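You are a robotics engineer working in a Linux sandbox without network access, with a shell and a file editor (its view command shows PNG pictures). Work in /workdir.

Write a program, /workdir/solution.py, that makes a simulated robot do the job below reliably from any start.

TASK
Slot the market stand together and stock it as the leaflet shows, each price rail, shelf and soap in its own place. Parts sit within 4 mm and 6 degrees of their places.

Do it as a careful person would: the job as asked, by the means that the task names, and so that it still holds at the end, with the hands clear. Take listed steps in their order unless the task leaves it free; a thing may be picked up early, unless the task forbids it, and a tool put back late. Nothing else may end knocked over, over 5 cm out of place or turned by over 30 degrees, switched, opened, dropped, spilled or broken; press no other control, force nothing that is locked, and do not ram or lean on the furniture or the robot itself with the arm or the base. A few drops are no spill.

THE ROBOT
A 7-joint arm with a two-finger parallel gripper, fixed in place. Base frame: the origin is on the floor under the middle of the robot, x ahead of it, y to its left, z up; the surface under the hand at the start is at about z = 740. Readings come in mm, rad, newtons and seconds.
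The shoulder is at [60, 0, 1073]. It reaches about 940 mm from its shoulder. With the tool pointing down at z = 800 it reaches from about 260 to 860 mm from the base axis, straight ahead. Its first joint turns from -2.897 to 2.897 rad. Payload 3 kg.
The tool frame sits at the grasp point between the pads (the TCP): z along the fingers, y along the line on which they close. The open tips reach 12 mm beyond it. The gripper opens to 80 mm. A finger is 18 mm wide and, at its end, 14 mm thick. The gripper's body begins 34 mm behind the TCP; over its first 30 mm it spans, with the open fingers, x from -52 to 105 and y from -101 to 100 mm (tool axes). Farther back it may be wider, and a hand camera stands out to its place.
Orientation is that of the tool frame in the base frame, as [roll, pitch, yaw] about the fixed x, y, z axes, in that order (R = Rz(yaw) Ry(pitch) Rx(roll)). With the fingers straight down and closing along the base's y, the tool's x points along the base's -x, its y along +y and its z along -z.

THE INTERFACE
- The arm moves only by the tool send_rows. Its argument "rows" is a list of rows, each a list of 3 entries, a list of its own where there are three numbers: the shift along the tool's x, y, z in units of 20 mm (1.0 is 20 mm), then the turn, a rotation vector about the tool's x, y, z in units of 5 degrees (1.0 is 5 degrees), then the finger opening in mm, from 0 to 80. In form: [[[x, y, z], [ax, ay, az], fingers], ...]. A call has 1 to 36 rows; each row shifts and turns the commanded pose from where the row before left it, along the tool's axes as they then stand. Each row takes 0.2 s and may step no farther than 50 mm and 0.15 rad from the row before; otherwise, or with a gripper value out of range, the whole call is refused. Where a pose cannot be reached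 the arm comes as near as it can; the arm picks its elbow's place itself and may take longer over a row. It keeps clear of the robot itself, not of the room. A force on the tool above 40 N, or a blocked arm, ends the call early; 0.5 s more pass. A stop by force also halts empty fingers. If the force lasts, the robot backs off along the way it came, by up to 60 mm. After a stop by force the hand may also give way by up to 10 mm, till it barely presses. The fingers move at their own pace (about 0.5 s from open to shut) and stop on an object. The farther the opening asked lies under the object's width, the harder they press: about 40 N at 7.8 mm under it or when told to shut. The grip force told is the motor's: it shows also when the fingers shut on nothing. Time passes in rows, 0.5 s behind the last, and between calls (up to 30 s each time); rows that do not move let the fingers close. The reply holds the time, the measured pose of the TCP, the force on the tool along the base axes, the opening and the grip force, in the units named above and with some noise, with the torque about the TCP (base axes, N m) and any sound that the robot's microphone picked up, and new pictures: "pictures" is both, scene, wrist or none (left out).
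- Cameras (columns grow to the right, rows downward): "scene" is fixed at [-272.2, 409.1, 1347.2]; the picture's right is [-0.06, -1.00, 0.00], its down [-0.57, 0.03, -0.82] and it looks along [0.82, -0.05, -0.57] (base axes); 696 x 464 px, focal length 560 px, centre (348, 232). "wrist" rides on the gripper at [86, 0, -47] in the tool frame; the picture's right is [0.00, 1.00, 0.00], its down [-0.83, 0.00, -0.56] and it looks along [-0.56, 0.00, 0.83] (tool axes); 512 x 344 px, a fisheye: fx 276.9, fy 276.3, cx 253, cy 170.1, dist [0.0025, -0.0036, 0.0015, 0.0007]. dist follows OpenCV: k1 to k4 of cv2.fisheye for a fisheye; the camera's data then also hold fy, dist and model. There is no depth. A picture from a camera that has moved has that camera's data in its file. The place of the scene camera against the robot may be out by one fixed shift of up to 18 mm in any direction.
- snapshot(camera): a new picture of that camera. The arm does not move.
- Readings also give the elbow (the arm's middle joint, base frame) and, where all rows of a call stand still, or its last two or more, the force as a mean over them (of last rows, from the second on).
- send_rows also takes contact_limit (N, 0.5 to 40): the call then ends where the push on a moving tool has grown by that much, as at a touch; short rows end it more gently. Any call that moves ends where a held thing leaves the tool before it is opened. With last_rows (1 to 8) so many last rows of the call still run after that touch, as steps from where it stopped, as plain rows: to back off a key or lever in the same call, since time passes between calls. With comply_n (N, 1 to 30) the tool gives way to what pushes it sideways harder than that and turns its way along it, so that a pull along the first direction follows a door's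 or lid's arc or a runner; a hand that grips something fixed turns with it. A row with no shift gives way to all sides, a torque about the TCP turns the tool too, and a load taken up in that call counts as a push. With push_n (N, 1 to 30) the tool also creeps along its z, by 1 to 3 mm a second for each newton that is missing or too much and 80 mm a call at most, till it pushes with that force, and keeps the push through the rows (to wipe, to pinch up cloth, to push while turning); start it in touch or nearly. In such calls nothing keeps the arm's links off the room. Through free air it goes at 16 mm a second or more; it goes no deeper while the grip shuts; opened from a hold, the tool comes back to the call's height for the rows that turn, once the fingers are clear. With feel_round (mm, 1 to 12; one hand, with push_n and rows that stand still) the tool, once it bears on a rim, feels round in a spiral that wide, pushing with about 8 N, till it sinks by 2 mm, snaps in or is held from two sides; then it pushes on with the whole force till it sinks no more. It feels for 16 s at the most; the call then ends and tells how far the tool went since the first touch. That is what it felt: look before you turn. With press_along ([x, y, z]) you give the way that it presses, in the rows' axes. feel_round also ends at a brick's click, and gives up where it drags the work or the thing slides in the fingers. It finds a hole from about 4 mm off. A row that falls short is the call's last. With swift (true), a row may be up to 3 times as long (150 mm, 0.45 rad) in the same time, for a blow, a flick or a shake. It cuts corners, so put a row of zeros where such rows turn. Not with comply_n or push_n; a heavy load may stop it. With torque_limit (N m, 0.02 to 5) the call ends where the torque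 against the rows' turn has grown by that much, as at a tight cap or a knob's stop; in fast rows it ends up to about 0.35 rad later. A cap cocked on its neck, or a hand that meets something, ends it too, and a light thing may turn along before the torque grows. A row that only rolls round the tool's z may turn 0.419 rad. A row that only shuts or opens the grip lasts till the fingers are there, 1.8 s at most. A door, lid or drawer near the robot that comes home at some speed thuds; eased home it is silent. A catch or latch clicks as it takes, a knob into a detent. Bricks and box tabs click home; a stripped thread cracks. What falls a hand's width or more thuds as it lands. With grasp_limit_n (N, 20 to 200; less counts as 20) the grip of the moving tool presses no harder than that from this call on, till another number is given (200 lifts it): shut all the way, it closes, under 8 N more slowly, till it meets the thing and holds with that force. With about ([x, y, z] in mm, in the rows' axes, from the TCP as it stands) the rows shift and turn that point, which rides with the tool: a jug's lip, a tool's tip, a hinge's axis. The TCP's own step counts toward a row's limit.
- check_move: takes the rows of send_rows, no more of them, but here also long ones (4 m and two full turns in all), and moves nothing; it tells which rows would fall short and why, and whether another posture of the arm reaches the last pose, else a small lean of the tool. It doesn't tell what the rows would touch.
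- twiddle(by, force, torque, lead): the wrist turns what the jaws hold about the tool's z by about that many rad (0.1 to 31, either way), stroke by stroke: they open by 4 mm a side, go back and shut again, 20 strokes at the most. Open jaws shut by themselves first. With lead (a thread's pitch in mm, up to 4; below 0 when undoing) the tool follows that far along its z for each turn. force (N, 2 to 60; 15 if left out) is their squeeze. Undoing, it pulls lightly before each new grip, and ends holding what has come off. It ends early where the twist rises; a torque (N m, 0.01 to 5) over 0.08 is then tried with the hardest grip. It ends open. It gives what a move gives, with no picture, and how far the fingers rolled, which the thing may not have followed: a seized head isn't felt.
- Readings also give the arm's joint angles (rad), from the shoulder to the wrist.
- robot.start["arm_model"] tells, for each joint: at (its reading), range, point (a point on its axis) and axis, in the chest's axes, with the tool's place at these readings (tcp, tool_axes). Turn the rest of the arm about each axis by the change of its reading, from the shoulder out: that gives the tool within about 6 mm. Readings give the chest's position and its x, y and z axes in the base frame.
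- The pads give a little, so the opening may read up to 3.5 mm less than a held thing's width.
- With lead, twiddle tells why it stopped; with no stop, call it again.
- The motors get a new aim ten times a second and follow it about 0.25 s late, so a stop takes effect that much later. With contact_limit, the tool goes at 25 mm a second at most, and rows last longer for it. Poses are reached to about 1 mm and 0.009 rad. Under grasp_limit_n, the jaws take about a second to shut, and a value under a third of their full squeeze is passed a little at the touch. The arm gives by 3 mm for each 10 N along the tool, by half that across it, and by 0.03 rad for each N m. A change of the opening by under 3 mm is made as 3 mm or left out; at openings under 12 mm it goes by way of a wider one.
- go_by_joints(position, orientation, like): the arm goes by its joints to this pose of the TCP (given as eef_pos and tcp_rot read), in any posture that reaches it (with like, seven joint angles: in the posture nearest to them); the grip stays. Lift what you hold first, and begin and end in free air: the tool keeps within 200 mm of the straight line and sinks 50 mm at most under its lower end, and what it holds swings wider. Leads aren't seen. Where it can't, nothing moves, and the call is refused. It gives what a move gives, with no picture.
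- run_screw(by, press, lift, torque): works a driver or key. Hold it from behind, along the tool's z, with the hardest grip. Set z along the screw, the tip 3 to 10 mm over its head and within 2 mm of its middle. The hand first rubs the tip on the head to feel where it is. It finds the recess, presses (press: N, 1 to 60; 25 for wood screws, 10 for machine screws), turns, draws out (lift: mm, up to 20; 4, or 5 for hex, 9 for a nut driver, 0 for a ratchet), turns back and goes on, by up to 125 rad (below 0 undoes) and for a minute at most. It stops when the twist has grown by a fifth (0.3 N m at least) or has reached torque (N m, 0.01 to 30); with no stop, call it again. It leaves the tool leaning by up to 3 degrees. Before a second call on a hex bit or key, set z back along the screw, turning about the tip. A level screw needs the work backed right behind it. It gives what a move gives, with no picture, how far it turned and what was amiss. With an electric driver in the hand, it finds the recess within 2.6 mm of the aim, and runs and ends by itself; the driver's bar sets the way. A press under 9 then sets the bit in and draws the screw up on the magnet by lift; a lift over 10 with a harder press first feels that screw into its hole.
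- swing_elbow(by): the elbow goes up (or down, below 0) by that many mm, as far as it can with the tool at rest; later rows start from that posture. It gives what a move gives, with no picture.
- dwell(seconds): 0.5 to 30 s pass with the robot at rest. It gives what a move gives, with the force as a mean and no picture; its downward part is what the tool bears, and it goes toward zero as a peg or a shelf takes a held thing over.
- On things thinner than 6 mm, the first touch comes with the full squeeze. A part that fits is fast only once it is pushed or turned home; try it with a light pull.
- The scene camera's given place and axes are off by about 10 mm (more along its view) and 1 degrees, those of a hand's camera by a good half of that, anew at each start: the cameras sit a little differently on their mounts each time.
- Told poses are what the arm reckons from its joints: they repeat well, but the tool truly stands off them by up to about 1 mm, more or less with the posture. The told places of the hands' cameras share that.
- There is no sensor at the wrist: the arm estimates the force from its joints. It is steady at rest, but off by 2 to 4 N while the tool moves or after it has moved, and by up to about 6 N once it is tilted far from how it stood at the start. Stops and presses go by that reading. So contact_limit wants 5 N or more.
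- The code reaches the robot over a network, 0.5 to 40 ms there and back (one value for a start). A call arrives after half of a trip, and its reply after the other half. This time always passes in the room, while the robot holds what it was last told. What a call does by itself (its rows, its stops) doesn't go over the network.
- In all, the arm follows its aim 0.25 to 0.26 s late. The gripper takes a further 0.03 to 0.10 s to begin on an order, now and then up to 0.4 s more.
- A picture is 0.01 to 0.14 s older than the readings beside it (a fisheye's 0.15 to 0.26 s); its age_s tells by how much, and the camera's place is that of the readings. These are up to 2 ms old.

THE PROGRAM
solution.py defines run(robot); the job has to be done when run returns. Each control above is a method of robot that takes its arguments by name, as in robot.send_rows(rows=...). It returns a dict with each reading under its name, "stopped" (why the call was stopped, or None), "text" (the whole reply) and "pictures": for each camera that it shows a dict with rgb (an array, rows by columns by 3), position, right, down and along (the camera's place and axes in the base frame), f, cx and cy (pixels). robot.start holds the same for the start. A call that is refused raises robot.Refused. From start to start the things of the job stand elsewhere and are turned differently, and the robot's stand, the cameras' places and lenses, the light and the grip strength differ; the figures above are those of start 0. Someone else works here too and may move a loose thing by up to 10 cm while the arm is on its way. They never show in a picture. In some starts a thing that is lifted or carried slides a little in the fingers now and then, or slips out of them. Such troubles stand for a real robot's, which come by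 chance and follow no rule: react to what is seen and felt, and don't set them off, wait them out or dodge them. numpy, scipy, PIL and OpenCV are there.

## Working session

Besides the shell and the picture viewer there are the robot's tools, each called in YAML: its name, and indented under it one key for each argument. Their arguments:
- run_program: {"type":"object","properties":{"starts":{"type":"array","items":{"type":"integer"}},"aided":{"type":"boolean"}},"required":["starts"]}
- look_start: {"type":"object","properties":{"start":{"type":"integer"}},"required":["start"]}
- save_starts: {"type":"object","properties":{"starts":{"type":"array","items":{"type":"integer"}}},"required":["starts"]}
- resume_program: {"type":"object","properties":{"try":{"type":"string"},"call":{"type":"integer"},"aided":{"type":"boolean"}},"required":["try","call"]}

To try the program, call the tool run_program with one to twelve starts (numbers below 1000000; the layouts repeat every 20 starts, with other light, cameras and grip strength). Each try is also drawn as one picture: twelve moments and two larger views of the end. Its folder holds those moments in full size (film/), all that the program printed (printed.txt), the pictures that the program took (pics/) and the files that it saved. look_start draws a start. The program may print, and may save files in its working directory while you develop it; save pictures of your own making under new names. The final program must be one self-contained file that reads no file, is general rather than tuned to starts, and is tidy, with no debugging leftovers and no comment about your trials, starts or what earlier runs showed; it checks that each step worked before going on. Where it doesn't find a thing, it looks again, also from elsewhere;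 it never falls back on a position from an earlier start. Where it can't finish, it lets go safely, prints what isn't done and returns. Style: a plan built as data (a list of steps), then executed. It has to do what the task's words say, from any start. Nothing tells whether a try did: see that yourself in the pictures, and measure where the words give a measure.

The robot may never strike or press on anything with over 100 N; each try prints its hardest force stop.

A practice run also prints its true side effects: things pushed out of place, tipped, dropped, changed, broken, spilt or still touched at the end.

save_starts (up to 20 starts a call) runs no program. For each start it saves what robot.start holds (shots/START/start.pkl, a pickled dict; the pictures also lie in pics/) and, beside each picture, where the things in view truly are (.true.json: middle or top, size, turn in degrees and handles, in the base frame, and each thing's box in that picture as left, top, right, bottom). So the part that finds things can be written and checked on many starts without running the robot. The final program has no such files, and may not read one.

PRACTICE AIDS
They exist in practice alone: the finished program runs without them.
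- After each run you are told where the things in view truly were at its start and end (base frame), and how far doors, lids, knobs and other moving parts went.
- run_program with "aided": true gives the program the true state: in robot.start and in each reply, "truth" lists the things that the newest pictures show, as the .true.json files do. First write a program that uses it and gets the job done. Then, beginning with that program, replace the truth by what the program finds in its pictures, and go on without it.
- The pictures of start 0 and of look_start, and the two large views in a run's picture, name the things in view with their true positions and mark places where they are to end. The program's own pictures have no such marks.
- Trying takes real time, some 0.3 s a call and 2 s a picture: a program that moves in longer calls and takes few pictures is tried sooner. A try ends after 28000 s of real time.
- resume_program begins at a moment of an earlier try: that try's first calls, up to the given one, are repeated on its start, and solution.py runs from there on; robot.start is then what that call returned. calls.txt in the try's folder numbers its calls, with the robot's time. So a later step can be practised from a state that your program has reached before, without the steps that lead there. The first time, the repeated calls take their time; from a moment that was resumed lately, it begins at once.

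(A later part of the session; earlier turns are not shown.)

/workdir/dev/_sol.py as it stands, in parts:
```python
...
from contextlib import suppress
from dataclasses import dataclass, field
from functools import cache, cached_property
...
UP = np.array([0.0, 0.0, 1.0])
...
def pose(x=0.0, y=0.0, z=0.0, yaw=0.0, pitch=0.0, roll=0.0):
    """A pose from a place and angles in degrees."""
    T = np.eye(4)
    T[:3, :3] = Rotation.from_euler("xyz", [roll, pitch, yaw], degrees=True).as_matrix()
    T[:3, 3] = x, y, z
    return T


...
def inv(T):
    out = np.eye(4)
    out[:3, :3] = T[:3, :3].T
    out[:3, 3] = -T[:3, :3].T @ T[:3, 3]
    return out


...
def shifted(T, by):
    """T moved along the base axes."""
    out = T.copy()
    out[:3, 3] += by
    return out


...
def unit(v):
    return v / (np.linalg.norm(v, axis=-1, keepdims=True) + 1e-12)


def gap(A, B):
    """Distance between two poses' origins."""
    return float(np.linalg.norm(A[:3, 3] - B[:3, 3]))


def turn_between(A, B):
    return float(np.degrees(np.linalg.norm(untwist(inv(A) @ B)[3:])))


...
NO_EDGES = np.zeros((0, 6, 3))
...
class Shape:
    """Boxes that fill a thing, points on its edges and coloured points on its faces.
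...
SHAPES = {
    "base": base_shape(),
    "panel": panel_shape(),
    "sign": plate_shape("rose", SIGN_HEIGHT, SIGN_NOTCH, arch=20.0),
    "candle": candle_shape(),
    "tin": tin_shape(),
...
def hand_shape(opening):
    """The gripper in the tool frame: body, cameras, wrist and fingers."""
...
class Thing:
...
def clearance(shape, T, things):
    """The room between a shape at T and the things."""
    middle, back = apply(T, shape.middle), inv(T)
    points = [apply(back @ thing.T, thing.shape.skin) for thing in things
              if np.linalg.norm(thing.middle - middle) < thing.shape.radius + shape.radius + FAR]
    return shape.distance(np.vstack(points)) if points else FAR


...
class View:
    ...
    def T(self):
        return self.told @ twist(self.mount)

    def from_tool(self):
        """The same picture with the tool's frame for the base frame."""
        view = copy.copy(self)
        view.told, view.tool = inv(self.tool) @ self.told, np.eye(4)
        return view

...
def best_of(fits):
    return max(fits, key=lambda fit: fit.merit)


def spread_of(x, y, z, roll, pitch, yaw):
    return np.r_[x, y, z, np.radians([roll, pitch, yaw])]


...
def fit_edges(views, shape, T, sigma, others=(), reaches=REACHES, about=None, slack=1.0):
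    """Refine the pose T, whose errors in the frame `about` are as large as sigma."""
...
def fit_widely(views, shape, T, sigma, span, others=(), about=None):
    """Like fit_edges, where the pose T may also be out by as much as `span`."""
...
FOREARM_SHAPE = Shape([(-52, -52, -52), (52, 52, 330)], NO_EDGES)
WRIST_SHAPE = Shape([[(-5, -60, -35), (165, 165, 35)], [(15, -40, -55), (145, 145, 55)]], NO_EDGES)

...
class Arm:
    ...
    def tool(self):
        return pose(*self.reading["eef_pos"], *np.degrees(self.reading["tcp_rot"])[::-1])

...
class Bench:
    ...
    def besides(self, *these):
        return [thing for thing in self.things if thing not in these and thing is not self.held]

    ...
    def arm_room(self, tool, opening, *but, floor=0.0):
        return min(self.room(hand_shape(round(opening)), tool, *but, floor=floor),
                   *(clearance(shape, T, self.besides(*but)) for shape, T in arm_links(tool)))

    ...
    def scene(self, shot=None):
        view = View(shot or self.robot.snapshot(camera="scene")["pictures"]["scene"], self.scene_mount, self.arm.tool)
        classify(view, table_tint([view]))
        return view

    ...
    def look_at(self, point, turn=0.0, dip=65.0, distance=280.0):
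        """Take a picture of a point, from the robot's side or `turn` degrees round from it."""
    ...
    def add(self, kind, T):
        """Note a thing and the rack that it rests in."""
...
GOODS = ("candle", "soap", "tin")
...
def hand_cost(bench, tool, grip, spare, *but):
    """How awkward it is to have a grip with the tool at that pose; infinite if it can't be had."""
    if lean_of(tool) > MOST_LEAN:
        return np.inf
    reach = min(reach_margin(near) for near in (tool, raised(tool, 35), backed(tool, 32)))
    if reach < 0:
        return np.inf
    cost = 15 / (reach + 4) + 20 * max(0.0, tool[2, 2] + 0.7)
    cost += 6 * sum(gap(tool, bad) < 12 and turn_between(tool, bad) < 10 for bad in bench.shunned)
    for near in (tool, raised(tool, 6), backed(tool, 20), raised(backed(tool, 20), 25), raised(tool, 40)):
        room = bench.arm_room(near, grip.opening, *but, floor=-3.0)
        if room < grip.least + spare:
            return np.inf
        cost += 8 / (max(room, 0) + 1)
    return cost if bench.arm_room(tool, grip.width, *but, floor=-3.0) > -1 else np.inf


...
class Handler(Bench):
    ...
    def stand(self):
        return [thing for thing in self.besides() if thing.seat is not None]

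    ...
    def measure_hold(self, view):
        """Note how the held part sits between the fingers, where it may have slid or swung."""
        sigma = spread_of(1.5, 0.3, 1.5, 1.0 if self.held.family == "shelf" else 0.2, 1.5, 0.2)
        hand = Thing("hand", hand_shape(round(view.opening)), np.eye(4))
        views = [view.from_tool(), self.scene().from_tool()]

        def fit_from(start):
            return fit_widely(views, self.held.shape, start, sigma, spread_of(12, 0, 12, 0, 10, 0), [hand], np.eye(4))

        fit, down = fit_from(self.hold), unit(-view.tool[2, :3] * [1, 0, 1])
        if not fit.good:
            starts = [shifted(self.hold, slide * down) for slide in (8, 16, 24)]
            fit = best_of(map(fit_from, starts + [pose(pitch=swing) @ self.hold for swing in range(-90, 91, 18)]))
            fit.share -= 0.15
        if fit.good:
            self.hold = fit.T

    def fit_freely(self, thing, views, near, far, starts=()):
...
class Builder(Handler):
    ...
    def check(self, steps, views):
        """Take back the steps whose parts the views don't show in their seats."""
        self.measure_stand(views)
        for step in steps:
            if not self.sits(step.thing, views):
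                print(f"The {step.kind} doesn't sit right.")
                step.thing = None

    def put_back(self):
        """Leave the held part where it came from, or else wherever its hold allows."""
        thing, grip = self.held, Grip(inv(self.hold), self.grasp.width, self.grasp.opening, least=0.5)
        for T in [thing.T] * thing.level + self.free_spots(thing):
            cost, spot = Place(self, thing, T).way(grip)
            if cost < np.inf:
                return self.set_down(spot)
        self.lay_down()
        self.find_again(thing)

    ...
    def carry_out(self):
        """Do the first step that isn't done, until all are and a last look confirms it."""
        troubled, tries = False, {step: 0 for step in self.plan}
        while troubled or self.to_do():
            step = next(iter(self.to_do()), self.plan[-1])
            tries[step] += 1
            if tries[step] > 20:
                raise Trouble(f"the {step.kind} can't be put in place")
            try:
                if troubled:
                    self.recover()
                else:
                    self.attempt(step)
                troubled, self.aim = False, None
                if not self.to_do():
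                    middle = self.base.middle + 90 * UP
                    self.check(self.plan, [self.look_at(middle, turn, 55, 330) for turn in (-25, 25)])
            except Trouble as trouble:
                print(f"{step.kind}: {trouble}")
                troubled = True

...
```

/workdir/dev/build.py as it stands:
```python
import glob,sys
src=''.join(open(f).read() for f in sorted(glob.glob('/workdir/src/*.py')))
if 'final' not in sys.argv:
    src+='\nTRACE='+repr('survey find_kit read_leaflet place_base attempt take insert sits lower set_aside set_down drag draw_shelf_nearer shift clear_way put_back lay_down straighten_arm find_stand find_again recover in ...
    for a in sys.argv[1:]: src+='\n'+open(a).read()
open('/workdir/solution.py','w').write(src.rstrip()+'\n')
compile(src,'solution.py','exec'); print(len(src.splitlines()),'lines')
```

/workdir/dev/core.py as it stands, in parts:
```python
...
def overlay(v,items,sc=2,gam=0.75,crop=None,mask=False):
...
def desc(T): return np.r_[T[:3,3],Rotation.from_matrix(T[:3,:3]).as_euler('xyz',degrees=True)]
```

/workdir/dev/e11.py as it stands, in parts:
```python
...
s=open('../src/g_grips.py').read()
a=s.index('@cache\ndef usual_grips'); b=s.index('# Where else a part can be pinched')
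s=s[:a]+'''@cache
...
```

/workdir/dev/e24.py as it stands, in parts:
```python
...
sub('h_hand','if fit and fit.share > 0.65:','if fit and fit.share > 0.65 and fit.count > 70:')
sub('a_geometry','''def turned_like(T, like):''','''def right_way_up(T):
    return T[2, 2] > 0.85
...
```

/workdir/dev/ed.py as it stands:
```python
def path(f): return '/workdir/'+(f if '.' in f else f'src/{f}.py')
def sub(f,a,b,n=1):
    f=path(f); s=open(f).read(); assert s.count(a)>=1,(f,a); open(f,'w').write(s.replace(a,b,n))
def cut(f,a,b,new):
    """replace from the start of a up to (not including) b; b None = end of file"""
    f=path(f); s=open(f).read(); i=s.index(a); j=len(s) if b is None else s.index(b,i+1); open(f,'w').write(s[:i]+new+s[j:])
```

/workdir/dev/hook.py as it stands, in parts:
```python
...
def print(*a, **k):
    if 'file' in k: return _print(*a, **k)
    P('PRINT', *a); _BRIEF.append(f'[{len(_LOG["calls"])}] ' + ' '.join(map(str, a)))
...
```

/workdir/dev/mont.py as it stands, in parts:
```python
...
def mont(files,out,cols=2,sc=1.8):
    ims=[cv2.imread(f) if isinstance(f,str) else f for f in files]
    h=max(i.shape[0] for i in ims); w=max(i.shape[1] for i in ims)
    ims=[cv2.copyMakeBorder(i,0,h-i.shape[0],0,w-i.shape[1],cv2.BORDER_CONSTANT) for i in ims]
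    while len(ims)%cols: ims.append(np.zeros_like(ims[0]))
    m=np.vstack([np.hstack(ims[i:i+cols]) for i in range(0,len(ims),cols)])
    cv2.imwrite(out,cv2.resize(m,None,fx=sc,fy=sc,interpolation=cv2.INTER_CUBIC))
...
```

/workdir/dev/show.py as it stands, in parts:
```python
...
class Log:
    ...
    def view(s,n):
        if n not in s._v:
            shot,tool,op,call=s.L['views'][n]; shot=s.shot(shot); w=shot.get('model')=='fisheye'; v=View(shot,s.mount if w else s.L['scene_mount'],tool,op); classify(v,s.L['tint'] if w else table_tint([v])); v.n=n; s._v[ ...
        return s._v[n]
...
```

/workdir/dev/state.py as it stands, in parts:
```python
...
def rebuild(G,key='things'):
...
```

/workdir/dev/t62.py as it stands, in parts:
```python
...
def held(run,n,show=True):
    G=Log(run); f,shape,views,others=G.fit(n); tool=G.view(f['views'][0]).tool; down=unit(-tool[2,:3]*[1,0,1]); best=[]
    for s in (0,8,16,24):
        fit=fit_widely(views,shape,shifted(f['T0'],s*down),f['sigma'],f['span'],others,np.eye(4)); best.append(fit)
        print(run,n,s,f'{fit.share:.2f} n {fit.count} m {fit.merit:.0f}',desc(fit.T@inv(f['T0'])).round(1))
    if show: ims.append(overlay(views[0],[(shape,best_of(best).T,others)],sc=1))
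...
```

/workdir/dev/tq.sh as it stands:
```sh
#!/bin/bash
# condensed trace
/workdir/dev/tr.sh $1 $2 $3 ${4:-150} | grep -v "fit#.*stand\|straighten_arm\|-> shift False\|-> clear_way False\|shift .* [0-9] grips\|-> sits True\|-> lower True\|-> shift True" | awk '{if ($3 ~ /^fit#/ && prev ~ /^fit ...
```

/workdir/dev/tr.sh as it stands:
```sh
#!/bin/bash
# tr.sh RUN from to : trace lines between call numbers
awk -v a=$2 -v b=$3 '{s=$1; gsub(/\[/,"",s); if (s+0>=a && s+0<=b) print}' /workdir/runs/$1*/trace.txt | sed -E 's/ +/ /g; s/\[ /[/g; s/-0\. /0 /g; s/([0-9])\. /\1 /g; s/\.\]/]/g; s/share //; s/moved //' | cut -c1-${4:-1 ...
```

View /workdir/v/show.png

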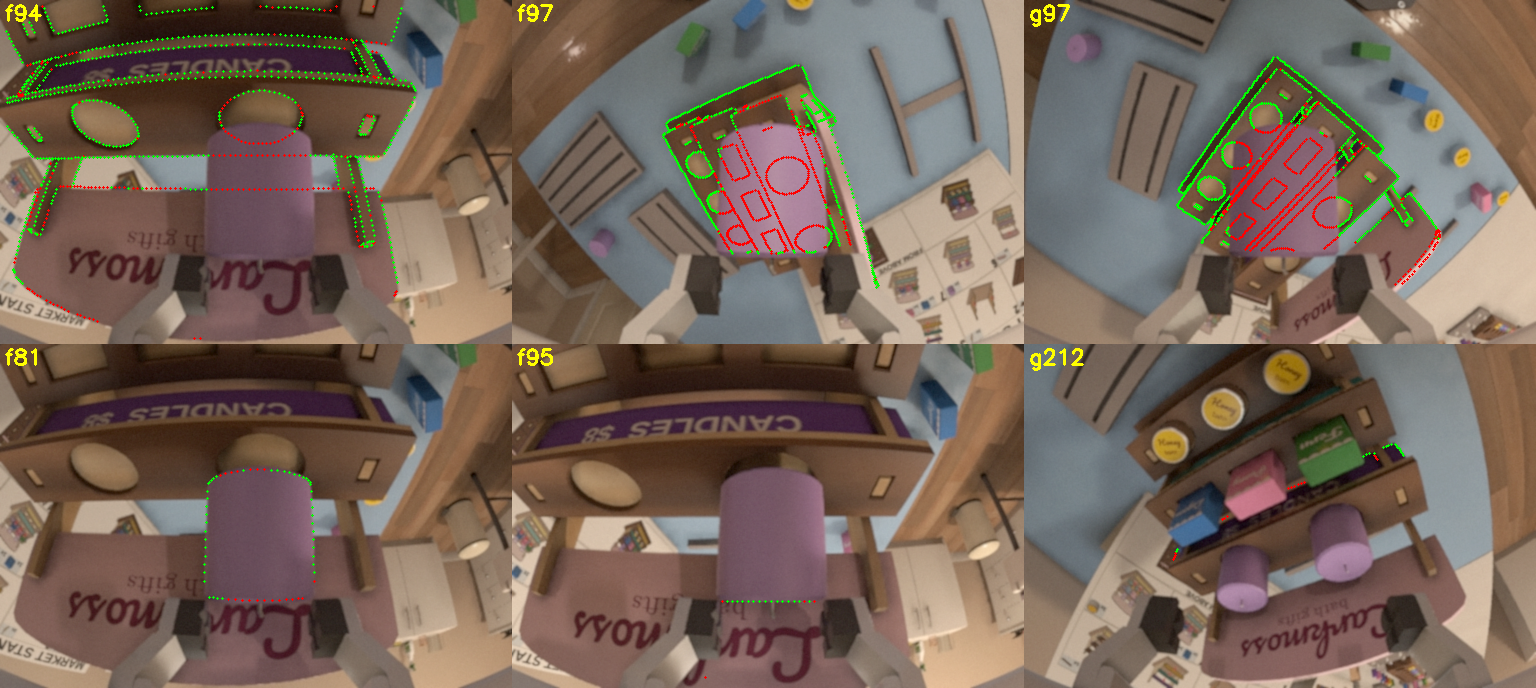

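```bash
cd /workdir/dev; ./tq.sh 023_start87 560 720 150 | cut -c1-130 | head -60
```

```text
[562  fit#156 green soap HELD [v98,v99] 0.49 n 37 [-0.5 0 0 0 0.2 0 ]
[562  lower [515.4 522 841.3 0 0 -48 ] 4.0
[567  feel free end-goal [0.5 0.2 4.1] F [-1.7, -0.6, 6.5]
[577  sits green soap [v100]
[583  fit#174 green soap [v100,v101,v102] 0.55 n 125 [-0.9 3.3 -5.3 -6.6 8 -0.6]
[583  find_again green soap
[592  fit#175 green soap [v103,v104,v105] 0.92 n 214 [0 0 0 0 0 0]
[601  fit#178 green soap [v106,v107,v108] 0.93 n 218 [0 0 0 0 0 0]
[601  -> sits False
[601  PRINT The green soap doesn't sit right.
[601  attempt green soap
[601  shift green soap 12 grips
[601  clear_way green soap [515.8 522.1 840.9 0 0 -48.2] 12 grips
[601  take green soap 17.7 grip[0 -5 32 0 -38 90] [511.8 519.8 845.1 -29.2 -0.5 -48 ]->[515.8 522.1 840.9 0 0 -48.2]
[606  fit#181 green soap [v106,v107,v108,v109] 0.92 n 277 [0 -0.1 -0.1 -0.1 0.1 0 ]
[609  fit#182 green soap [v106,v107,v108,v109,v110] 0.92 n 325 [0 0 0.2 0.2 0.2 0 ]
[611  feel free end-goal [-0.5 -0.3 -0.1] F [-1.4, 0.3, 1.0]
[617  grip (0, 25) -> 39.9 23.5 F [0.2, -0.8, 1.5]
[618  insert green soap [-60 -13 100.4 0 0 0 ]
[619  feel free end-goal [0.5 0.7 0.4] F [0.7, -0.7, 1.4]
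[622  fit#183 green soap HELD [v111,v112] 0.65 n 22 [-5.6 -0.1 5.7 0 6.9 0 ]
[622  PRINT green soap: the green soap has shifted in the fingers
[622  recover
[623  put_back
[623  set_down [340.1 438.5 750.5 -90 0 -60 ]
[627  fit#199 green soap HELD [v113,v114] 0.53 n 26 [1.2 0.1 -0.2 0 -0.8 0.1]
[628  feel free end-goal [-0.4 0.9 0.6] F [-1.0, -1.7, 0.5]
[631  fit#214 green soap HELD [v115,v116] 0.65 n 30 [0.6 0.1 -0.5 0 0.1 0 ]
[631  lower [340.1 438.5 750.5 -90 0 -60 ] 4.0
[636  feel TOUCH end-goal [-0.6 -0.3 11.5] F [-1.4, -2.0, 4.3]
[637  ROUND [-0.3 0.9 -0.7] rot 1.2 17s
[638  -> lower False
[639  feel free end-goal [0.5 -0.1 -0.1] F [-0.4, -1.8, 1.6]
[642  fit#215 green soap HELD [v117,v118] 0.66 n 29 [-0.2 -0.2 0 0 -0.1 0 ]
[642  lower [340.1 438.5 750.5 -90 0 -60 ] 4.0
[647  feel TOUCH end-goal [0.5 -0.6 10.8] F [-1.2, -2.0, 2.6]
[648  ROUND [-0.5 1.3 -0.7] rot 1.1 17s
[649  -> lower False
[650  feel free end-goal [-0.4 -0.3 0.2] F [-1.3, -1.6, 1.1]
[653  fit#216 green soap HELD [v119,v120] 0.61 n 27 [-0.8 0.1 0.4 0 -0.1 0 ]
[653  lower [340.1 438.5 746.5 -90 0 -60 ] 4.0
[657  -> lower False
[658  feel free end-goal [-0.4 0.9 -1.2] F [-0.9, -1.2, -1.3]
[661  fit#217 green soap HELD [v121,v122] 0.64 n 28 [-2.4 0 -0.4 0 -1 0 ]
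[661  lower [340.1 438.5 754.5 -90 0 -60 ] 4.0
[666  feel TOUCH end-goal [0.5 1 4.8] F [-1.4, -1.3, 3.1]
[671  attempt green soap
[671  shift green soap 12 grips
[671  clear_way green soap [516.1 521.8 840.9 0 0 -48.3] 12 grips
[671  shift green soap 242 grips
[671  take green soap 18.2 grip[0 -5 32 0 -75 90] [340.2 439.4 750.5 -90 0 -60.3]->[379.9 438.5 750.5 -90 0 60 ]
[676  fit#218 green soap [v123] 0.39 n 21 [-6.1 -10.6 0 0 0 -0.9]
[676  find_again green soap
[687  fit#219 green soap [v124,v125,v126] 0.93 n 251 [0 0 0.1 0 0 0 ]
[696  fit#222 green soap [v127,v128,v129] 0.97 n 261 [0 0 0 0 0 -0]
[696  PRINT green soap: the green soap isn't where it was
[696  recover
[697  attempt green soap
[697  take green soap 4.6 grip[0 0 30 0 -15 90] [354.5 448.8 740.2 0 0 -60.2]->[516.1 521.8 840.9 0 0 -48.3]
[702  fit#225 green soap [v127,v128,v129,v130] 0.96 n 334 [0 -0.1 0.2 0 0 0 ]
```

```bash
cd /workdir/dev; ./tq.sh 023_start77 520 600 130 | head -36; grep -n "^def fit_edges" -A46 ../src/c_camera.py | cut -d- -f2-
```

```text
[525  grip (0, 25) -> 39.3 21.0 F [0.5, 0.6, 1.6]
[526  insert candle [42 39 140.4 0 0 180 ]
[530  fit#110 candle HELD [v95,v96] 0.40 n 37 [1.2 0.2 -0.6 0 0.5 0 ]
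[530  PRINT candle: the candle has shifted in the fingers
[530  recover
[531  put_back
[531  set_down [691 271.7 760 -90 0 -140 ]
[535  fit#126 candle HELD [v97,v98] 0.39 n 25 [0.2 0 0 0 0.1 0 ]
[535  PRINT candle: the candle has shifted in the fingers
[535  recover
[536  put_back
[536  set_down [603.9 511.6 739.8 0 0.1 43.3]
[541  fit#141 candle HELD [v99,v100] 0.90 n 82 [-1.2 -1.8 -0.6 0 0.2 0 ]
[542  feel free end-goal [0.4 1 -0.3] F [-0.4, 1.0, 1.7]
[545  fit#142 candle HELD [v101,v102] 0.61 n 53 [-0.1 0.3 0 0 -0.2 0 ]
[545  lower [603.9 511.6 739.8 0 0.1 43.3] 4.0
[550  feel TOUCH end-goal [0 0.6 4.1] F [0.7, 1.8, 1.9]
[555  attempt candle
[555  take candle 9.4 grip[0 0 28 0 0 90] [604 512.3 739.8 0 0 55.2]->[434.1 599.5 880.4 0 0 -128.8]
[560  fit#143 candle [v103] 0.94 n 98 [-0.2 -0.3 0 0 0 -0.5]
[563  fit#144 candle [v103,v104] 0.93 n 195 [0 0 0.3 0 0 -0.6]
[565  feel free end-goal [-0.3 0.2 0 ] F [0.2, 1.6, 1.5]
[571  grip (0, 25) -> 40.0 20.7 F [-0.3, 1.0, 1.1]
[572  insert candle [42 39 140.4 0 0 180 ]
[577  fit#145 candle HELD [v105,v106] 0.41 n 36 [1 0.2 1.4 0.1 -0.6 0 ]
[577  PRINT candle: the candle has shifted in the fingers
[577  recover
[578  put_back
[578  lay_down
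[579  feel TOUCH end-goal [0.7 -0.3 168.2] F [-0.1, 0.8, 0.2]
[584  find_again candle
[595  fit#161 candle [v107,v108,v109] 0.91 n 208 [0 0 -0.1 -0.2 -0.1 -1.3]
184:def fit_edges(views, shape, T, sigma, others=(), reaches=REACHES, about=None, slack=1.0):
    """Refine the pose T, whose errors in the frame `about` are as large as sigma."""
    sides = [shape.shown_in(view, T) for view in views]
    if sides[0].variants:
        return best_of(fit_edges(views, variant, T, sigma, others, reaches, about) for variant in shape.variants)
    about = pivot_of(shape, T) if about is None else about
    x, found, local = np.zeros(6), Fit(T, 0.0, 0, -np.inf), inv(about) @ T

    def placed(x):
        return about @ twist(x) @ local

    for turn, reach in enumerate(reaches):
        if turn < 3:
            shown = [visible_edges(v, side, placed(x), others, slack) for v, side in zip(views, sides)]
        matches = [(v, e[:, 0], *match_edges(v, e, room, placed(x), reach, side.colour))
                   for v, side, (e, room) in zip(views, sides, shown) if len(e)]
        if not matches:
            break
        weight = np.concatenate([m[-1] for m in matches])
        trust = np.concatenate([np.full(len(m[1]), m[0].trust) for m in matches])

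        def residuals(x):
            return np.concatenate([((v.project(apply(placed(x), p)) - seen) * n).sum(1)
                                   for v, p, seen, n, _ in matches])

        x, r = solve(residuals, x, sigma, weight, reach / 2)
        hits = (abs(r) < 1.0) & (weight > 0)
        merit = trust @ np.where(hits, np.minimum(2 * weight, 1) - r ** 2 / 2, -1) - np.sum((x / sigma) ** 2) / 4
        found = Fit(placed(x), float(hits.mean()), int(hits.sum()), merit)
    return found


def edge_strength(view, shape, T, others, poses):
    """For each of the poses near T, the sum of the picture's steps in colour across the edges."""
    shape = shape.shown_in(view, T)
    edges = visible_edges(view, shape, T, others)[0]
    edges = edges[::1 + len(edges) // 160]
    normal = view.across(edges, T)[1]
    pixels = view.project(apply_each(poses, edges[:, 0]))
    step = np.linalg.norm(view.colours(pixels + 2 * normal) - view.colours(pixels - 2 * normal), axis=-1)
    return np.where(view.inside(pixels), np.tanh(step / 12) * view.beside(shape.colour, pixels, normal), 0.4).sum(-1)


def fit_widely(views, shape, T, sigma, span, others=(), about=None):
    """Like fit_edges, where the pose T may also be out by as much as `span`."""
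    about = pivot_of(shape, T) if about is None else about
    best = best_of(fit_edges(views, shape, T, sigma, others, reaches, about) for reaches in (REACHES, (2, 2, 2)))
```

```bash
cd /workdir/dev; ./tr.sh 023_start87 545 563 130 | grep "HELD\|take\|grip\|feel" | cut -c1-110 | awk 'NR<8 || /0\.[6-9][0-9] n/'; ./tr.sh 023_start77 527 531 130 | grep "HELD" | cut -c1-110 | awk '/0\.[6-9][0-9] n/'; python show.py 023_start87 s=1 c=3 f156 f183 f199; cp ../v/show.png /tmp/a.png; python show.py 023_start77 s=1 c=3 f110 f126 f145; python - <<'EOF'
import cv2,numpy as np
cv2.imwrite('/workdir/v/show.png',np.vstack([cv2.imread('/tmp/a.png'),cv2.imread('/workdir/v/show.png')]))
EOF
sed -n 1,157p ../src/c_camera.py
```

```text
[547 852s] feel free end-goal [-0.3 0.2 -0.2] F [0.8, 0.4, 1.6]
[553 858s] grip (0, 25) -> 39.9 23.6 F [1.7, -1.8, -0.4]
[558 864s] fit#154 green soap HELD [v96,v97] 0.55 n 43 [-1.5 0.1 3.9 0 -4.6 0 ]
[559 867s] feel free end-goal [-0.5 0.5 0.1] F [-0.4, 0.2, 2.3]
[562 868s] fit#156 green soap HELD [v98,v99] 0.49 n 37 [-0.5 0 0 0 0.2 0 ]
[562 868s] fit#157 green soap HELD [v98,v99] 0.54 n 40 [-2.2 0 -7.7 0 0.3 0 ]
[562 868s] fit#158 green soap HELD [v98,v99] 0.38 n 21 [-10.8 -0.2 -12.5 0 9.8 0 ]
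[562 868s] fit#160 green soap HELD [v98,v99] 0.71 n 24 [-6.8 0 0 0 9.6 0 ]
[562 868s] fit#161 green soap HELD [v98,v99] 0.69 n 25 [-7.3 0 0.1 0 -9.2 0 ]
[562 868s] fit#163 green soap HELD [v98,v99] 0.82 n 23 [-5 0 -12.3 0 -8.1 0 ]
[562 868s] fit#164 green soap HELD [v98,v99] 0.69 n 22 [-6.2 0.1 -7.9 0 -10.6 0 ]
[530 846s] fit#115 candle HELD [v95,v96] 0.64 n 28 [-8 0.1 -22.2 0 -5.8 0 ]
[530 846s] fit#121 candle HELD [v95,v96] 0.82 n 37 [-10.4 0 -12.1 0 -0.4 0 ]
# ---------------------------------------------------------------- pictures and edge fitting

REACHES = (6, 4, 3, 2, 2)             # how many pixels away an edge is looked for, round by round


class View:
    """One picture.  `mount` is shared by a camera's pictures and holds its calibration."""

    def __init__(self, picture, mount=None, tool=None, opening=80.0):
        self.rgb = np.asarray(picture["rgb"])
        self.smooth = cv2.GaussianBlur(self.rgb.astype(np.float32), (0, 0), 0.7)
        u, _, vt = np.linalg.svd(np.array([picture["right"], picture["down"], picture["along"]]).T)
        self.told = np.eye(4)
        self.told[:3, :3], self.told[:3, 3] = u @ vt, picture["position"]
        self.focal = np.array([picture["f"], picture.get("fy", picture["f"])])
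        self.centre = np.array([picture["cx"], picture["cy"]])
        self.dist = picture["dist"] if picture.get("model") == "fisheye" else None
        self.mount = np.zeros(6) if mount is None else mount
        self.tool, self.opening = tool, opening
        self.classes = self.free = None
        self.trust = 0.3 if self.dist is None else 1.0        # the scene camera sees less finely

    @property
    def T(self):
        return self.told @ twist(self.mount)

    def from_tool(self):
        """The same picture with the tool's frame for the base frame."""
        view = copy.copy(self)
        view.told, view.tool = inv(self.tool) @ self.told, np.eye(4)
        return view

    def project(self, points):
        local = apply(inv(self.T), points)
        if self.dist is None:
            return local[..., :2] / np.maximum(local[..., 2:], 1e-3) * self.focal + self.centre
        r = np.hypot(local[..., 0], local[..., 1]) + 1e-9
        angle = np.arctan2(r, local[..., 2])
        bent = angle * np.polyval([*self.dist[::-1], 1.0], angle ** 2)
        return local[..., :2] * (bent / r)[..., None] * self.focal + self.centre

    def rays(self, pixels):
        flat = (np.asarray(pixels, float) - self.centre) / self.focal
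        if self.dist is not None:
            bent = np.linalg.norm(flat, axis=-1, keepdims=True) + 1e-9
            angle = bent / np.polyval([*self.dist[::-1], 1.0], bent ** 2)
            flat = flat / bent * np.tan(angle)
        return unit(np.concatenate([flat, np.ones_like(flat[..., :1])], -1)) @ self.T[:3, :3].T

    def on_level(self, pixels, z):
        """Where the pixels' rays meet the height z; far away where they don't."""
        rays, eye = self.rays(pixels), self.T[:3, 3]
        return eye + rays * ((z - eye[2]) / np.minimum(rays[..., 2:], -1e-3))

    def inside(self, pixels, margin=3):
        size = np.array(self.rgb.shape[1::-1])
        return ((pixels >= margin) & (pixels <= size - 1 - margin)).all(-1)

    def across(self, edges, T):
        """The pixels of the edge points of a thing at T, and the unit vectors across the edges there."""
        points = apply(T, edges[:, 0])
        pixels = self.project(points)
        tangent = unit(self.project(points + 0.2 * edges[:, 1] @ T[:3, :3].T) - pixels)
        return pixels, tangent[:, ::-1] * [1, -1]

    def colours(self, pixels):
        return np.stack([map_coordinates(self.smooth[..., c], [pixels[..., 1], pixels[..., 0]],
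                                         order=1, mode="nearest") for c in range(3)], -1)

    def beside(self, colour, pixels, normal):
        """1 where the colour lies on either side of the pixels, much less where it doesn't."""
        if colour is None:
            return 1.0
        sides = [map_coordinates(self.classes[colour], np.moveaxis(side[..., ::-1], -1, 0), float, order=1)
                 for side in (pixels + 1.5 * normal, pixels - 1.5 * normal)]
        return np.clip(0.15 + np.maximum(*sides) / 127, 0, 1)

    def hidden(self, points, shape, T, grow):
        """Which points lie behind a shape whose boxes are grown by `grow`."""
        eye, local = apply(inv(T), self.T[:3, 3]), apply(inv(T), points)
        low, high = shape.boxes[:, 0] - grow, shape.boxes[:, 1] + grow
        apart = ((eye < low) | (eye > high)).any(1)
        rate = 1 / (local - eye + 1e-9)[:, None]
        t0, t1 = (low[apart] - eye) * rate, (high[apart] - eye) * rate
        enter, leave = np.minimum(t0, t1).max(-1), np.maximum(t0, t1).min(-1)
        return ((enter < leave) & (enter < 1) & (leave > 0)).any(1)

    def hand_mask(self, grow):
        """True in the pixels of the hand camera that the gripper may cover."""
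        mask = np.zeros(self.rgb.shape[:2], np.uint8)
        if self.dist is not None:
            hand = hand_shape(round(self.opening))
            for low, high in hand.boxes[np.abs(hand.boxes[:, :, 0]).max(1) < 25]:
                pixels = self.project(apply(self.tool, box_skin(low - grow, high + grow)))
                corners = cv2.convexHull(pixels.astype(np.int32))
                if high[1] - low[1] < 100:
                    cv2.fillConvexPoly(mask, corners, 1)
            rim = apply(self.tool, lattice((22 + grow, -110, -34 + grow), (22 + grow, 110, -34 + grow), 10))
            rim = np.vstack([self.project(rim), [(900, 900), (-400, 900)]])
            cv2.fillPoly(mask, [rim.astype(np.int32)], 1)
        return mask > 0


def visible_edges(view, shape, T, others=(), slack=1.0):
    """The edge rows that show clearly in a view, and how near each one's neighbour edge is."""
    edges = shape.edges
    world = edges_at(edges, T)
    points = world[:, 0]
    sight = unit(view.T[:3, 3] - points)
    facing = np.einsum("nk,njk->nj", sight, world[:, 2:4]) > 0
    pixels, normal = view.across(edges, T)
    widths = np.abs(np.einsum("njk,nk->nj", view.project(points[:, None] + world[:, 4:]) - pixels[:, None], normal))
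    room = np.where(facing.all(1), widths.min(1), 99.0)
    keep = facing.any(1) & (room > 3.0) & view.inside(pixels, 5) & (abs((sight * world[:, 1]).sum(1)) < 0.97)
    index = np.flatnonzero(keep)
    column, row = np.round(pixels[index]).astype(int).T
    index = index[~view.hand_mask(slack)[row, column]]
    if len(shape.boxes) > 1:
        index = index[~view.hidden(points[index], shape, T, -0.25)]
    for other in others:
        index = index[~view.hidden(points[index], other.shape, other.T, slack)]
    return edges[index], room[index]


def match_edges(view, edges, room, T, reach, colour=None):
    """Look across each edge for the picture's nearest clear step, best one beside the thing's colour."""
    pixels, normal = view.across(edges, T)
    offsets = np.arange(-reach - 1, reach + 1.01, 0.5)
    lines = pixels[:, None] + offsets[None, :, None] * normal[:, None]
    profile = view.colours(lines)
    step = np.linalg.norm(profile[:, 2:] - profile[:, :-2], axis=-1)
    left, middle, right = step[:, :-2], step[:, 1:-1], step[:, 2:]
    offsets = offsets[2:-2]
    peaks = (middle >= left) & (middle > right) & (abs(offsets) < np.maximum(room[:, None] * 0.6, 2))
    peaks = peaks * view.beside(colour, lines[:, 2:-2], normal[:, None])
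    merit = peaks * np.sqrt(middle) * np.exp(-0.5 * (offsets / (0.8 * reach)) ** 2)
    best = np.arange(len(edges)), merit.argmax(1)
    left, middle, right = left[best], middle[best], right[best]
    offset = offsets[best[1]] + 0.25 * (left - right) / np.minimum(left - 2 * middle + right, -1e-6)
    floor = 2.0 + 0.015 * profile.mean((1, 2))
    weight = np.clip(middle / floor - 1, 0, 3) / 3 * peaks[best]
    return pixels + np.clip(offset, -reach, reach)[:, None] * normal, normal, weight


def solve(residuals, x, sigma, weight, scale):
    """A few robust Gauss-Newton steps on x, which is drawn toward zero by the prior sigma."""
    steps = np.minimum(sigma, np.tile([0.1] * 3 + [1e-3] * 3, len(x) // 6))
    r = residuals(x)
    J = np.stack([(residuals(x + h * e) - r) / h for h, e in zip(steps, np.eye(len(x)))], 1)
    dx = np.zeros(len(x))
    for spread in (2 * scale, scale, scale, scale, scale):
        w = weight / (1 + ((r + J @ dx) / spread) ** 2) ** 2 / max(1.0, scale) ** 2
        information = J.T @ (J * w[:, None]) + np.diag(1 / sigma ** 2)
        dx = -np.linalg.solve(information, J.T @ (w * r) + x / sigma ** 2)
    return x + dx, r + J @ dx
```

View /workdir/v/show.png

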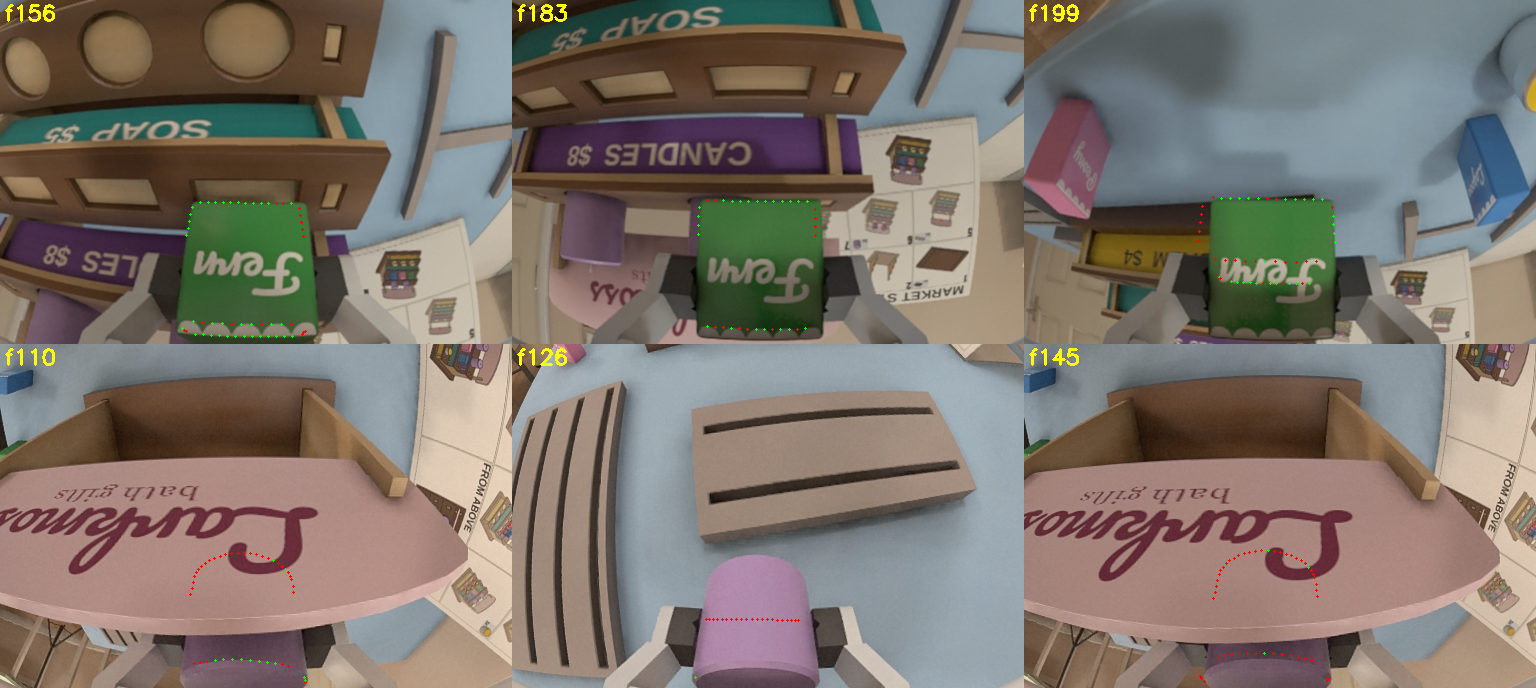

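```bash
cd /workdir/dev; cat > t67.py <<'EOF'
"""first hold fits of all runs: old vs. y-loose"""
from state import *
def events(G):
    seen=set()
    for n,f in enumerate(G.L['fits']):
        if f['hand'] and tuple(f['views']) not in seen: seen.add(tuple(f['views'])); yield n
if __name__=='__main__':
  for run in sys.argv[1:]:
    G=Log(run); out={}
    for n in list(events(G))[::2]:
        f,shape,views,others=G.fit(n); s=f['sigma'].copy(); s[1]=1.5; sp=f['span'].copy(); sp[1]=2.5
        old=fit_edges(views,shape,f['T'],f['sigma'],others,(2,2),np.eye(4))
        fit=fit_widely(views,shape,f['T0'],s,sp,others,np.eye(4)); d=desc(fit.T@inv(f['T']))
        out.setdefault(f['name'].split()[-1],[]).append((old.share,fit.share,desc(fit.T@inv(f['T0']))[1],np.hypot(d[0],d[2]))); G._v.clear()
    print(run[-7:],' '.join(f"{k[:3]} {np.mean(v,0)[0]:.2f}>{np.mean(v,0)[1]:.2f} y{np.median(v,0)[2]:+.1f} d{np.max(v,0)[3]:.1f}|" for k,v in out.items()),flush=True)
EOF
R=$(ls -d ../runs/023_* | xargs -n1 basename); (timeout 560 python t67.py $(echo "$R" | head -5) > /tmp/d1.txt 2>&1 &) ; timeout 560 python t67.py $(echo "$R" | tail -5) > /tmp/d2.txt 2>&1; sleep 10; cat /tmp/d1.txt /tmp/d2.txt; grep -n "^def calibrate" -A26 ../src/*.py | cut -d- -f3-
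```

```text
start77 pan 0.90>0.90 y-0.3 d0.0| sig 0.88>0.88 y+0.3 d0.1| rai 0.79>0.79 y+0.6 d0.1| she 0.87>0.88 y+0.4 d0.1| can 0.62>0.63 y-0.2 d1.6| soa 0.79>0.80 y+0.0 d0.0| tin 0.78>0.78 y-0.2 d0.0|
start79 pan 0.89>0.89 y-0.5 d0.0| sig 0.90>0.89 y-0.4 d0.2| rai 0.81>0.81 y+0.6 d0.0| she 0.94>0.94 y+0.6 d0.1| can 0.80>0.82 y-0.2 d0.2| soa 0.96>0.96 y-0.5 d0.1| tin 0.92>0.91 y-0.6 d0.1|
start80 can 0.96>0.96 y-0.1 d0.0| pan 0.85>0.84 y-0.2 d0.0| sig 0.91>0.91 y-0.3 d0.0| rai 0.80>0.80 y+0.4 d0.1| she 0.87>0.88 y+0.1 d0.0| soa 0.95>0.94 y-0.3 d0.1| tin 0.80>0.81 y-0.5 d0.3|
start81 pan 0.79>0.79 y-0.3 d0.0| can 0.76>0.76 y+0.6 d0.6| sig 0.92>0.92 y+0.8 d0.1| rai 0.77>0.76 y+0.8 d0.1| she 0.88>0.89 y+0.6 d0.2| soa 0.87>0.86 y-0.3 d0.1| tin 0.74>0.75 y-0.0 d0.1|
start82 pan 0.88>0.89 y-0.0 d0.0| sig 0.89>0.89 y+0.4 d0.1| rai 0.74>0.75 y+1.0 d0.4| she 0.90>0.91 y+0.8 d0.1| can 0.92>0.93 y-0.1 d0.0| soa 0.96>0.97 y+0.1 d0.0| tin 0.90>0.89 y+0.1 d0.0|
start83 pan 0.87>0.86 y+0.9 d0.2| sig 0.84>0.94 y+1.2 d0.8| rai 0.73>0.78 y+1.4 d1.5| she 0.85>0.84 y+1.3 d0.1| can 0.49>0.52 y+0.4 d1.1| soa 0.82>0.87 y+0.9 d5.2| tin 0.88>0.87 y+0.8 d0.2|
start84 soa 0.99>0.99 y-0.2 d0.1| pan 0.82>0.83 y-0.3 d0.0| sig 0.91>0.92 y-0.7 d0.3| rai 0.64>0.65 y-1.0 d0.1| she 0.92>0.92 y-0.9 d0.1| can 0.73>0.73 y-0.2 d0.1| tin 0.92>0.92 y-0.2 d0.2|
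start85 pan 0.86>0.86 y+0.1 d0.2| sig 0.89>0.89 y-0.1 d0.1| rai 0.70>0.71 y-0.3 d0.2| she 0.90>0.90 y+0.1 d0.0| can 0.99>0.99 y-0.0 d0.0| soa 0.93>0.91 y+0.1 d1.4| tin 0.95>0.95 y+0.1 d0.8|
start86 pan 0.90>0.90 y+0.2 d0.0| sig 0.89>0.91 y+0.5 d0.2| rai 0.73>0.71 y+1.0 d0.6| she 0.90>0.90 y+1.2 d0.0| can 0.92>0.94 y+0.3 d0.1| soa 0.96>0.97 y+0.2 d0.0| tin 0.94>0.94 y+0.1 d0.0|
start87 pan 0.65>0.66 y+1.4 d0.4| sig 0.91>0.91 y+1.2 d0.2| rai 0.82>0.82 y+0.8 d0.3| she 0.82>0.83 y+0.8 d0.1| can 0.41>0.63 y+1.2 d3.2| soa 0.71>0.77 y+1.4 d7.8| tin 0.76>0.77 y+1.2 d0.8|
../src/c_camera.py:261:def calibrate(views, base_in_view, table, table_spread):
    """The camera's mount and the base's pose, from the base as each view alone shows it."""
    shape, mount, T = SHAPES["base"], views[0].mount, base_in_view[0]
    T = upright(T, table)
    sigma = np.r_[spread_of(12, 12, 12, 1.5, 1.5, 1.5), spread_of(60, 60, table_spread, 0.05, 0.05, 5)]
    x = np.r_[mount, np.zeros(6)]
    for reach in (3, 2, 2):
        matches = []
        for view, seen_at in zip(views, base_in_view):
            edges, room = visible_edges(view, shape, seen_at, slack=12.0)
            matches.append((view, edges[:, 0], *match_edges(view, edges, room, seen_at, reach)))

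        def residuals(x):
            mount[:] = x[:6]
            return np.concatenate([((v.project(apply(T @ twist(x[6:]), p)) - seen) * n).sum(1)
                                   for v, p, seen, n, _ in matches])

        weight = np.concatenate([m[-1] for m in matches])
        for scale in (30, 8, 2, 1) if reach == 3 else (1,):
            x = solve(residuals, x, sigma, weight, scale)[0]
        r = residuals(x)
        base_in_view = [T @ twist(x[6:])] * len(views)
    return base_in_view[0], float(np.mean((abs(r) < 1.0) & (weight > 0)))
```

```bash
cd /workdir/dev; cat > e31.py <<'EOF'
from ed import *
sub('h_hand','''        sigma = spread_of(1.5, 0.3, 1.5, 1.0 if self.held.family == "shelf" else 0.2, 1.5, 0.2)
        hand = Thing("hand", hand_shape(round(view.opening)), np.eye(4))
        views = [view.from_tool(), self.scene().from_tool()]

        def fit_from(start):
            return fit_widely(views, self.held.shape, start, sigma, spread_of(12, 0, 12, 0, 10, 0), [hand], np.eye(4))

        fit, down = fit_from(self.hold), unit(-view.tool[2, :3] * [1, 0, 1])
        if not fit.good:
            starts = [shifted(self.hold, slide * down) for slide in (8, 16, 24)]
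            fit = best_of(map(fit_from, starts + [pose(pitch=swing) @ self.hold for swing in range(-90, 91, 18)]))
            fit.share -= 0.15
        if fit.good:
            self.hold = fit.T
''','''        sigma = spread_of(1.5, 1.0, 1.5, 1.0 if self.held.family == "shelf" else 0.2, 1.5, 0.2)
        views, down = [view.from_tool(), self.scene().from_tool()], unit(-view.tool[2, :3] * [1, 0, 1])
        others = [Thing("hand", hand_shape(round(view.opening)), np.eye(4))]
        others += [Thing(part.kind, part.shape, inv(view.tool) @ part.T) for part in self.stand()]

        def fit_from(start):
            fit = fit_widely(views, self.held.shape, start, sigma, spread_of(12, 2, 12, 0, 10, 0), others, np.eye(4))
            far = gap(fit.T, self.hold) > 4 or turn_between(fit.T, self.hold) > 5
            return replace(fit, count=fit.count - 20 * far, merit=fit.merit - 8 * far)

        fit = fit_from(self.hold)
        if fit.share < 0.75 or fit.count < 45:
            starts = [shifted(self.hold, slide * down) for slide in (8, 16, 24)]
            starts += [pose(pitch=swing) @ self.hold for swing in range(-90, 91, 18) if swing and not fit.good]
            fit = best_of([fit, *map(fit_from, starts)])
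        if fit.good:
            self.hold = fit.T
''')
sub('a_geometry','import dataclass, field','import dataclass, field, replace')
sub('e_arm','''WRIST_SHAPE =''','''LINE_OF_SIGHT = Shape([[(30, -8, -28), (52, 8, -12)], [(52, -8, -42), (75, 8, -26)]], NO_EDGES)
WRIST_SHAPE =''')
sub('g_grips','''    return cost if bench.arm_room(''','''    cost += 8 * (clearance(LINE_OF_SIGHT, tool, bench.besides(*but)) < 0)
    return cost if bench.arm_room(''')
sub('i_job','''                    middle = self.base.middle + 90 * UP
                    self.check(self.plan, [self.look_at(middle, turn, 55, 330) for turn in (-25, 25)])
''','''                    self.check_all()
''')
sub('i_job','''    def put_back(self):''','''    def check_all(self):
        """Look the finished stand over; its rails are now covered, and held down, by the shelves."""
        views = [self.look_at(self.base.middle + 90 * UP, turn, 55, 330) for turn in (-25, 25)]
        self.check([step for step in self.plan if step.thing.family != "rail"], views)

    def put_back(self):''')
EOF
python e31.py; cd ..; python dev/build.py; cd dev; cat > t68.py <<'EOF'
"""replay measure_hold on logged goods events; list those that end far from the logged start"""
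from t67 import *
ims=[]
def replay(G,n,b):
    f=G.L['fits'][n]; b.held=Thing(f['name'],SHAPES[f['name']],np.eye(4)); b.hold=f['T0']; b.scene=lambda:G.view(f['views'][1])
    v=G.view(f['views'][0]); b.measure_hold(v); return f,v
if __name__=='__main__':
  for run in sys.argv[2:]:
    G=Log(run); b=rebuild(G); b.things=[t for t in b.things if t.family not in GOODS]
    for n in events(G):
        if G.L['fits'][n]['name'].split()[-1] not in GOODS: continue
        f,v=replay(G,n,b); d=desc(b.hold@inv(f['T0'])); o=desc(f['T']@inv(f['T0']))
        if np.hypot(d[0],d[2])>3.5 or abs(d[4])>5:
            print(run,n,f['name'],'old',o[[0,2,4]].round(),'new',d[[0,2,4]].round(),flush=True)
            im=overlay(v.from_tool(),[(b.held.shape,b.hold,[])],sc=1,crop=[130,90,380,344]); cv2.putText(im,f'{run[-2:]}:{n}',(5,20),0,0.6,(0,255,255),2); ims.append(im)
        G._v.clear()
  if ims: mont(ims,sys.argv[1],min(6,len(ims)),1)
EOF
(timeout 570 python t68.py /tmp/a.png 023_start77 023_start83 023_start85 021_start66 > /tmp/d1.txt 2>&1 &) ; timeout 560 python t68.py /tmp/b.png 023_start87 023_start81 022_start73 023_start84 022_start71 > /tmp/d2.txt 2>&1; sleep 15; cat /tmp/d1.txt /tmp/d2.txt
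```

```text
2371 lines
023_start77 126 candle old [0. 0. 0.] new [  2.  17. -33.]
023_start77 201 tin old [-4.  1. -1.] new [-4.  1. -0.]
023_start83 79 candle old [ 9. -9. -7.] new [17. 24. 17.]
023_start83 95 candle old [ -1. -17.  18.] new [16. 24. 14.]
023_start83 159 green soap old [ 2. -2. -0.] new [  6.  -3. -10.]
021_start66 120 candle old [-20. -13.   9.] new [ 8. 23. -3.]
021_start66 133 candle old [ -4. -18.   1.] new [ 8. 20. -1.]
```

```bash
cd /workdir/dev; cat /tmp/d2.txt; ls -la /tmp/a.png /tmp/b.png; python - <<'EOF'
from t68 import *
for run,ns in (('023_start87',[154,156,183,199]),('023_start77',[110,145]),('023_start83',[113,129]),('022_start73',[79])):
    G=Log(run); b=rebuild(G); b.things=[t for t in b.things if t.family not in GOODS]; ev=list(events(G))
    for n in ns:
        n=max(e for e in ev if e<=n); f,v=replay(G,n,b); d=desc(b.hold@inv(f['T0'])); print(run,n,d.round(1))
        im=overlay(v.from_tool(),[(b.held.shape,b.hold,[])],sc=1,crop=[130,90,380,344]); cv2.putText(im,f'{run[-2:]}:{n}',(5,20),0,0.6,(0,255,255),2); ims.append(im)
mont(ims,'/tmp/b.png',6,1)
a,b=cv2.imread('/tmp/a.png'),cv2.imread('/tmp/b.png'); cv2.imwrite('/workdir/v/show.png',np.vstack([a,b]))
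EOF
```

```text
-rw-r--r-- 1 agent agent 661998 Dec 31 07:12 /tmp/a.png
023_start87 154 [ 1.5  1.4 -0.4  0.  -1.7 -0. ]
023_start87 156 [ 0. -0.  0.  0.  0.  0.]
023_start87 183 [ 0.1  1.1  0.3  0.  -0.4 -0. ]
023_start87 199 [0. 0. 0. 0. 0. 0.]
023_start77 110 [ 0.5  1.4 -0.5  0.   0.  -0. ]
023_start77 145 [-0.2  1.2  0.6  0.  -0.1  0. ]
023_start83 113 [ 0.3  0.4  0.6  0.  -0.3 -0. ]
023_start83 129 [0. 0. 0. 0. 0. 0.]
022_start73 79 [ 2.7 -0.2 -1.1  0.  -4.3 -0. ]ls: cannot access '/tmp/b.png': No such file or directory
```

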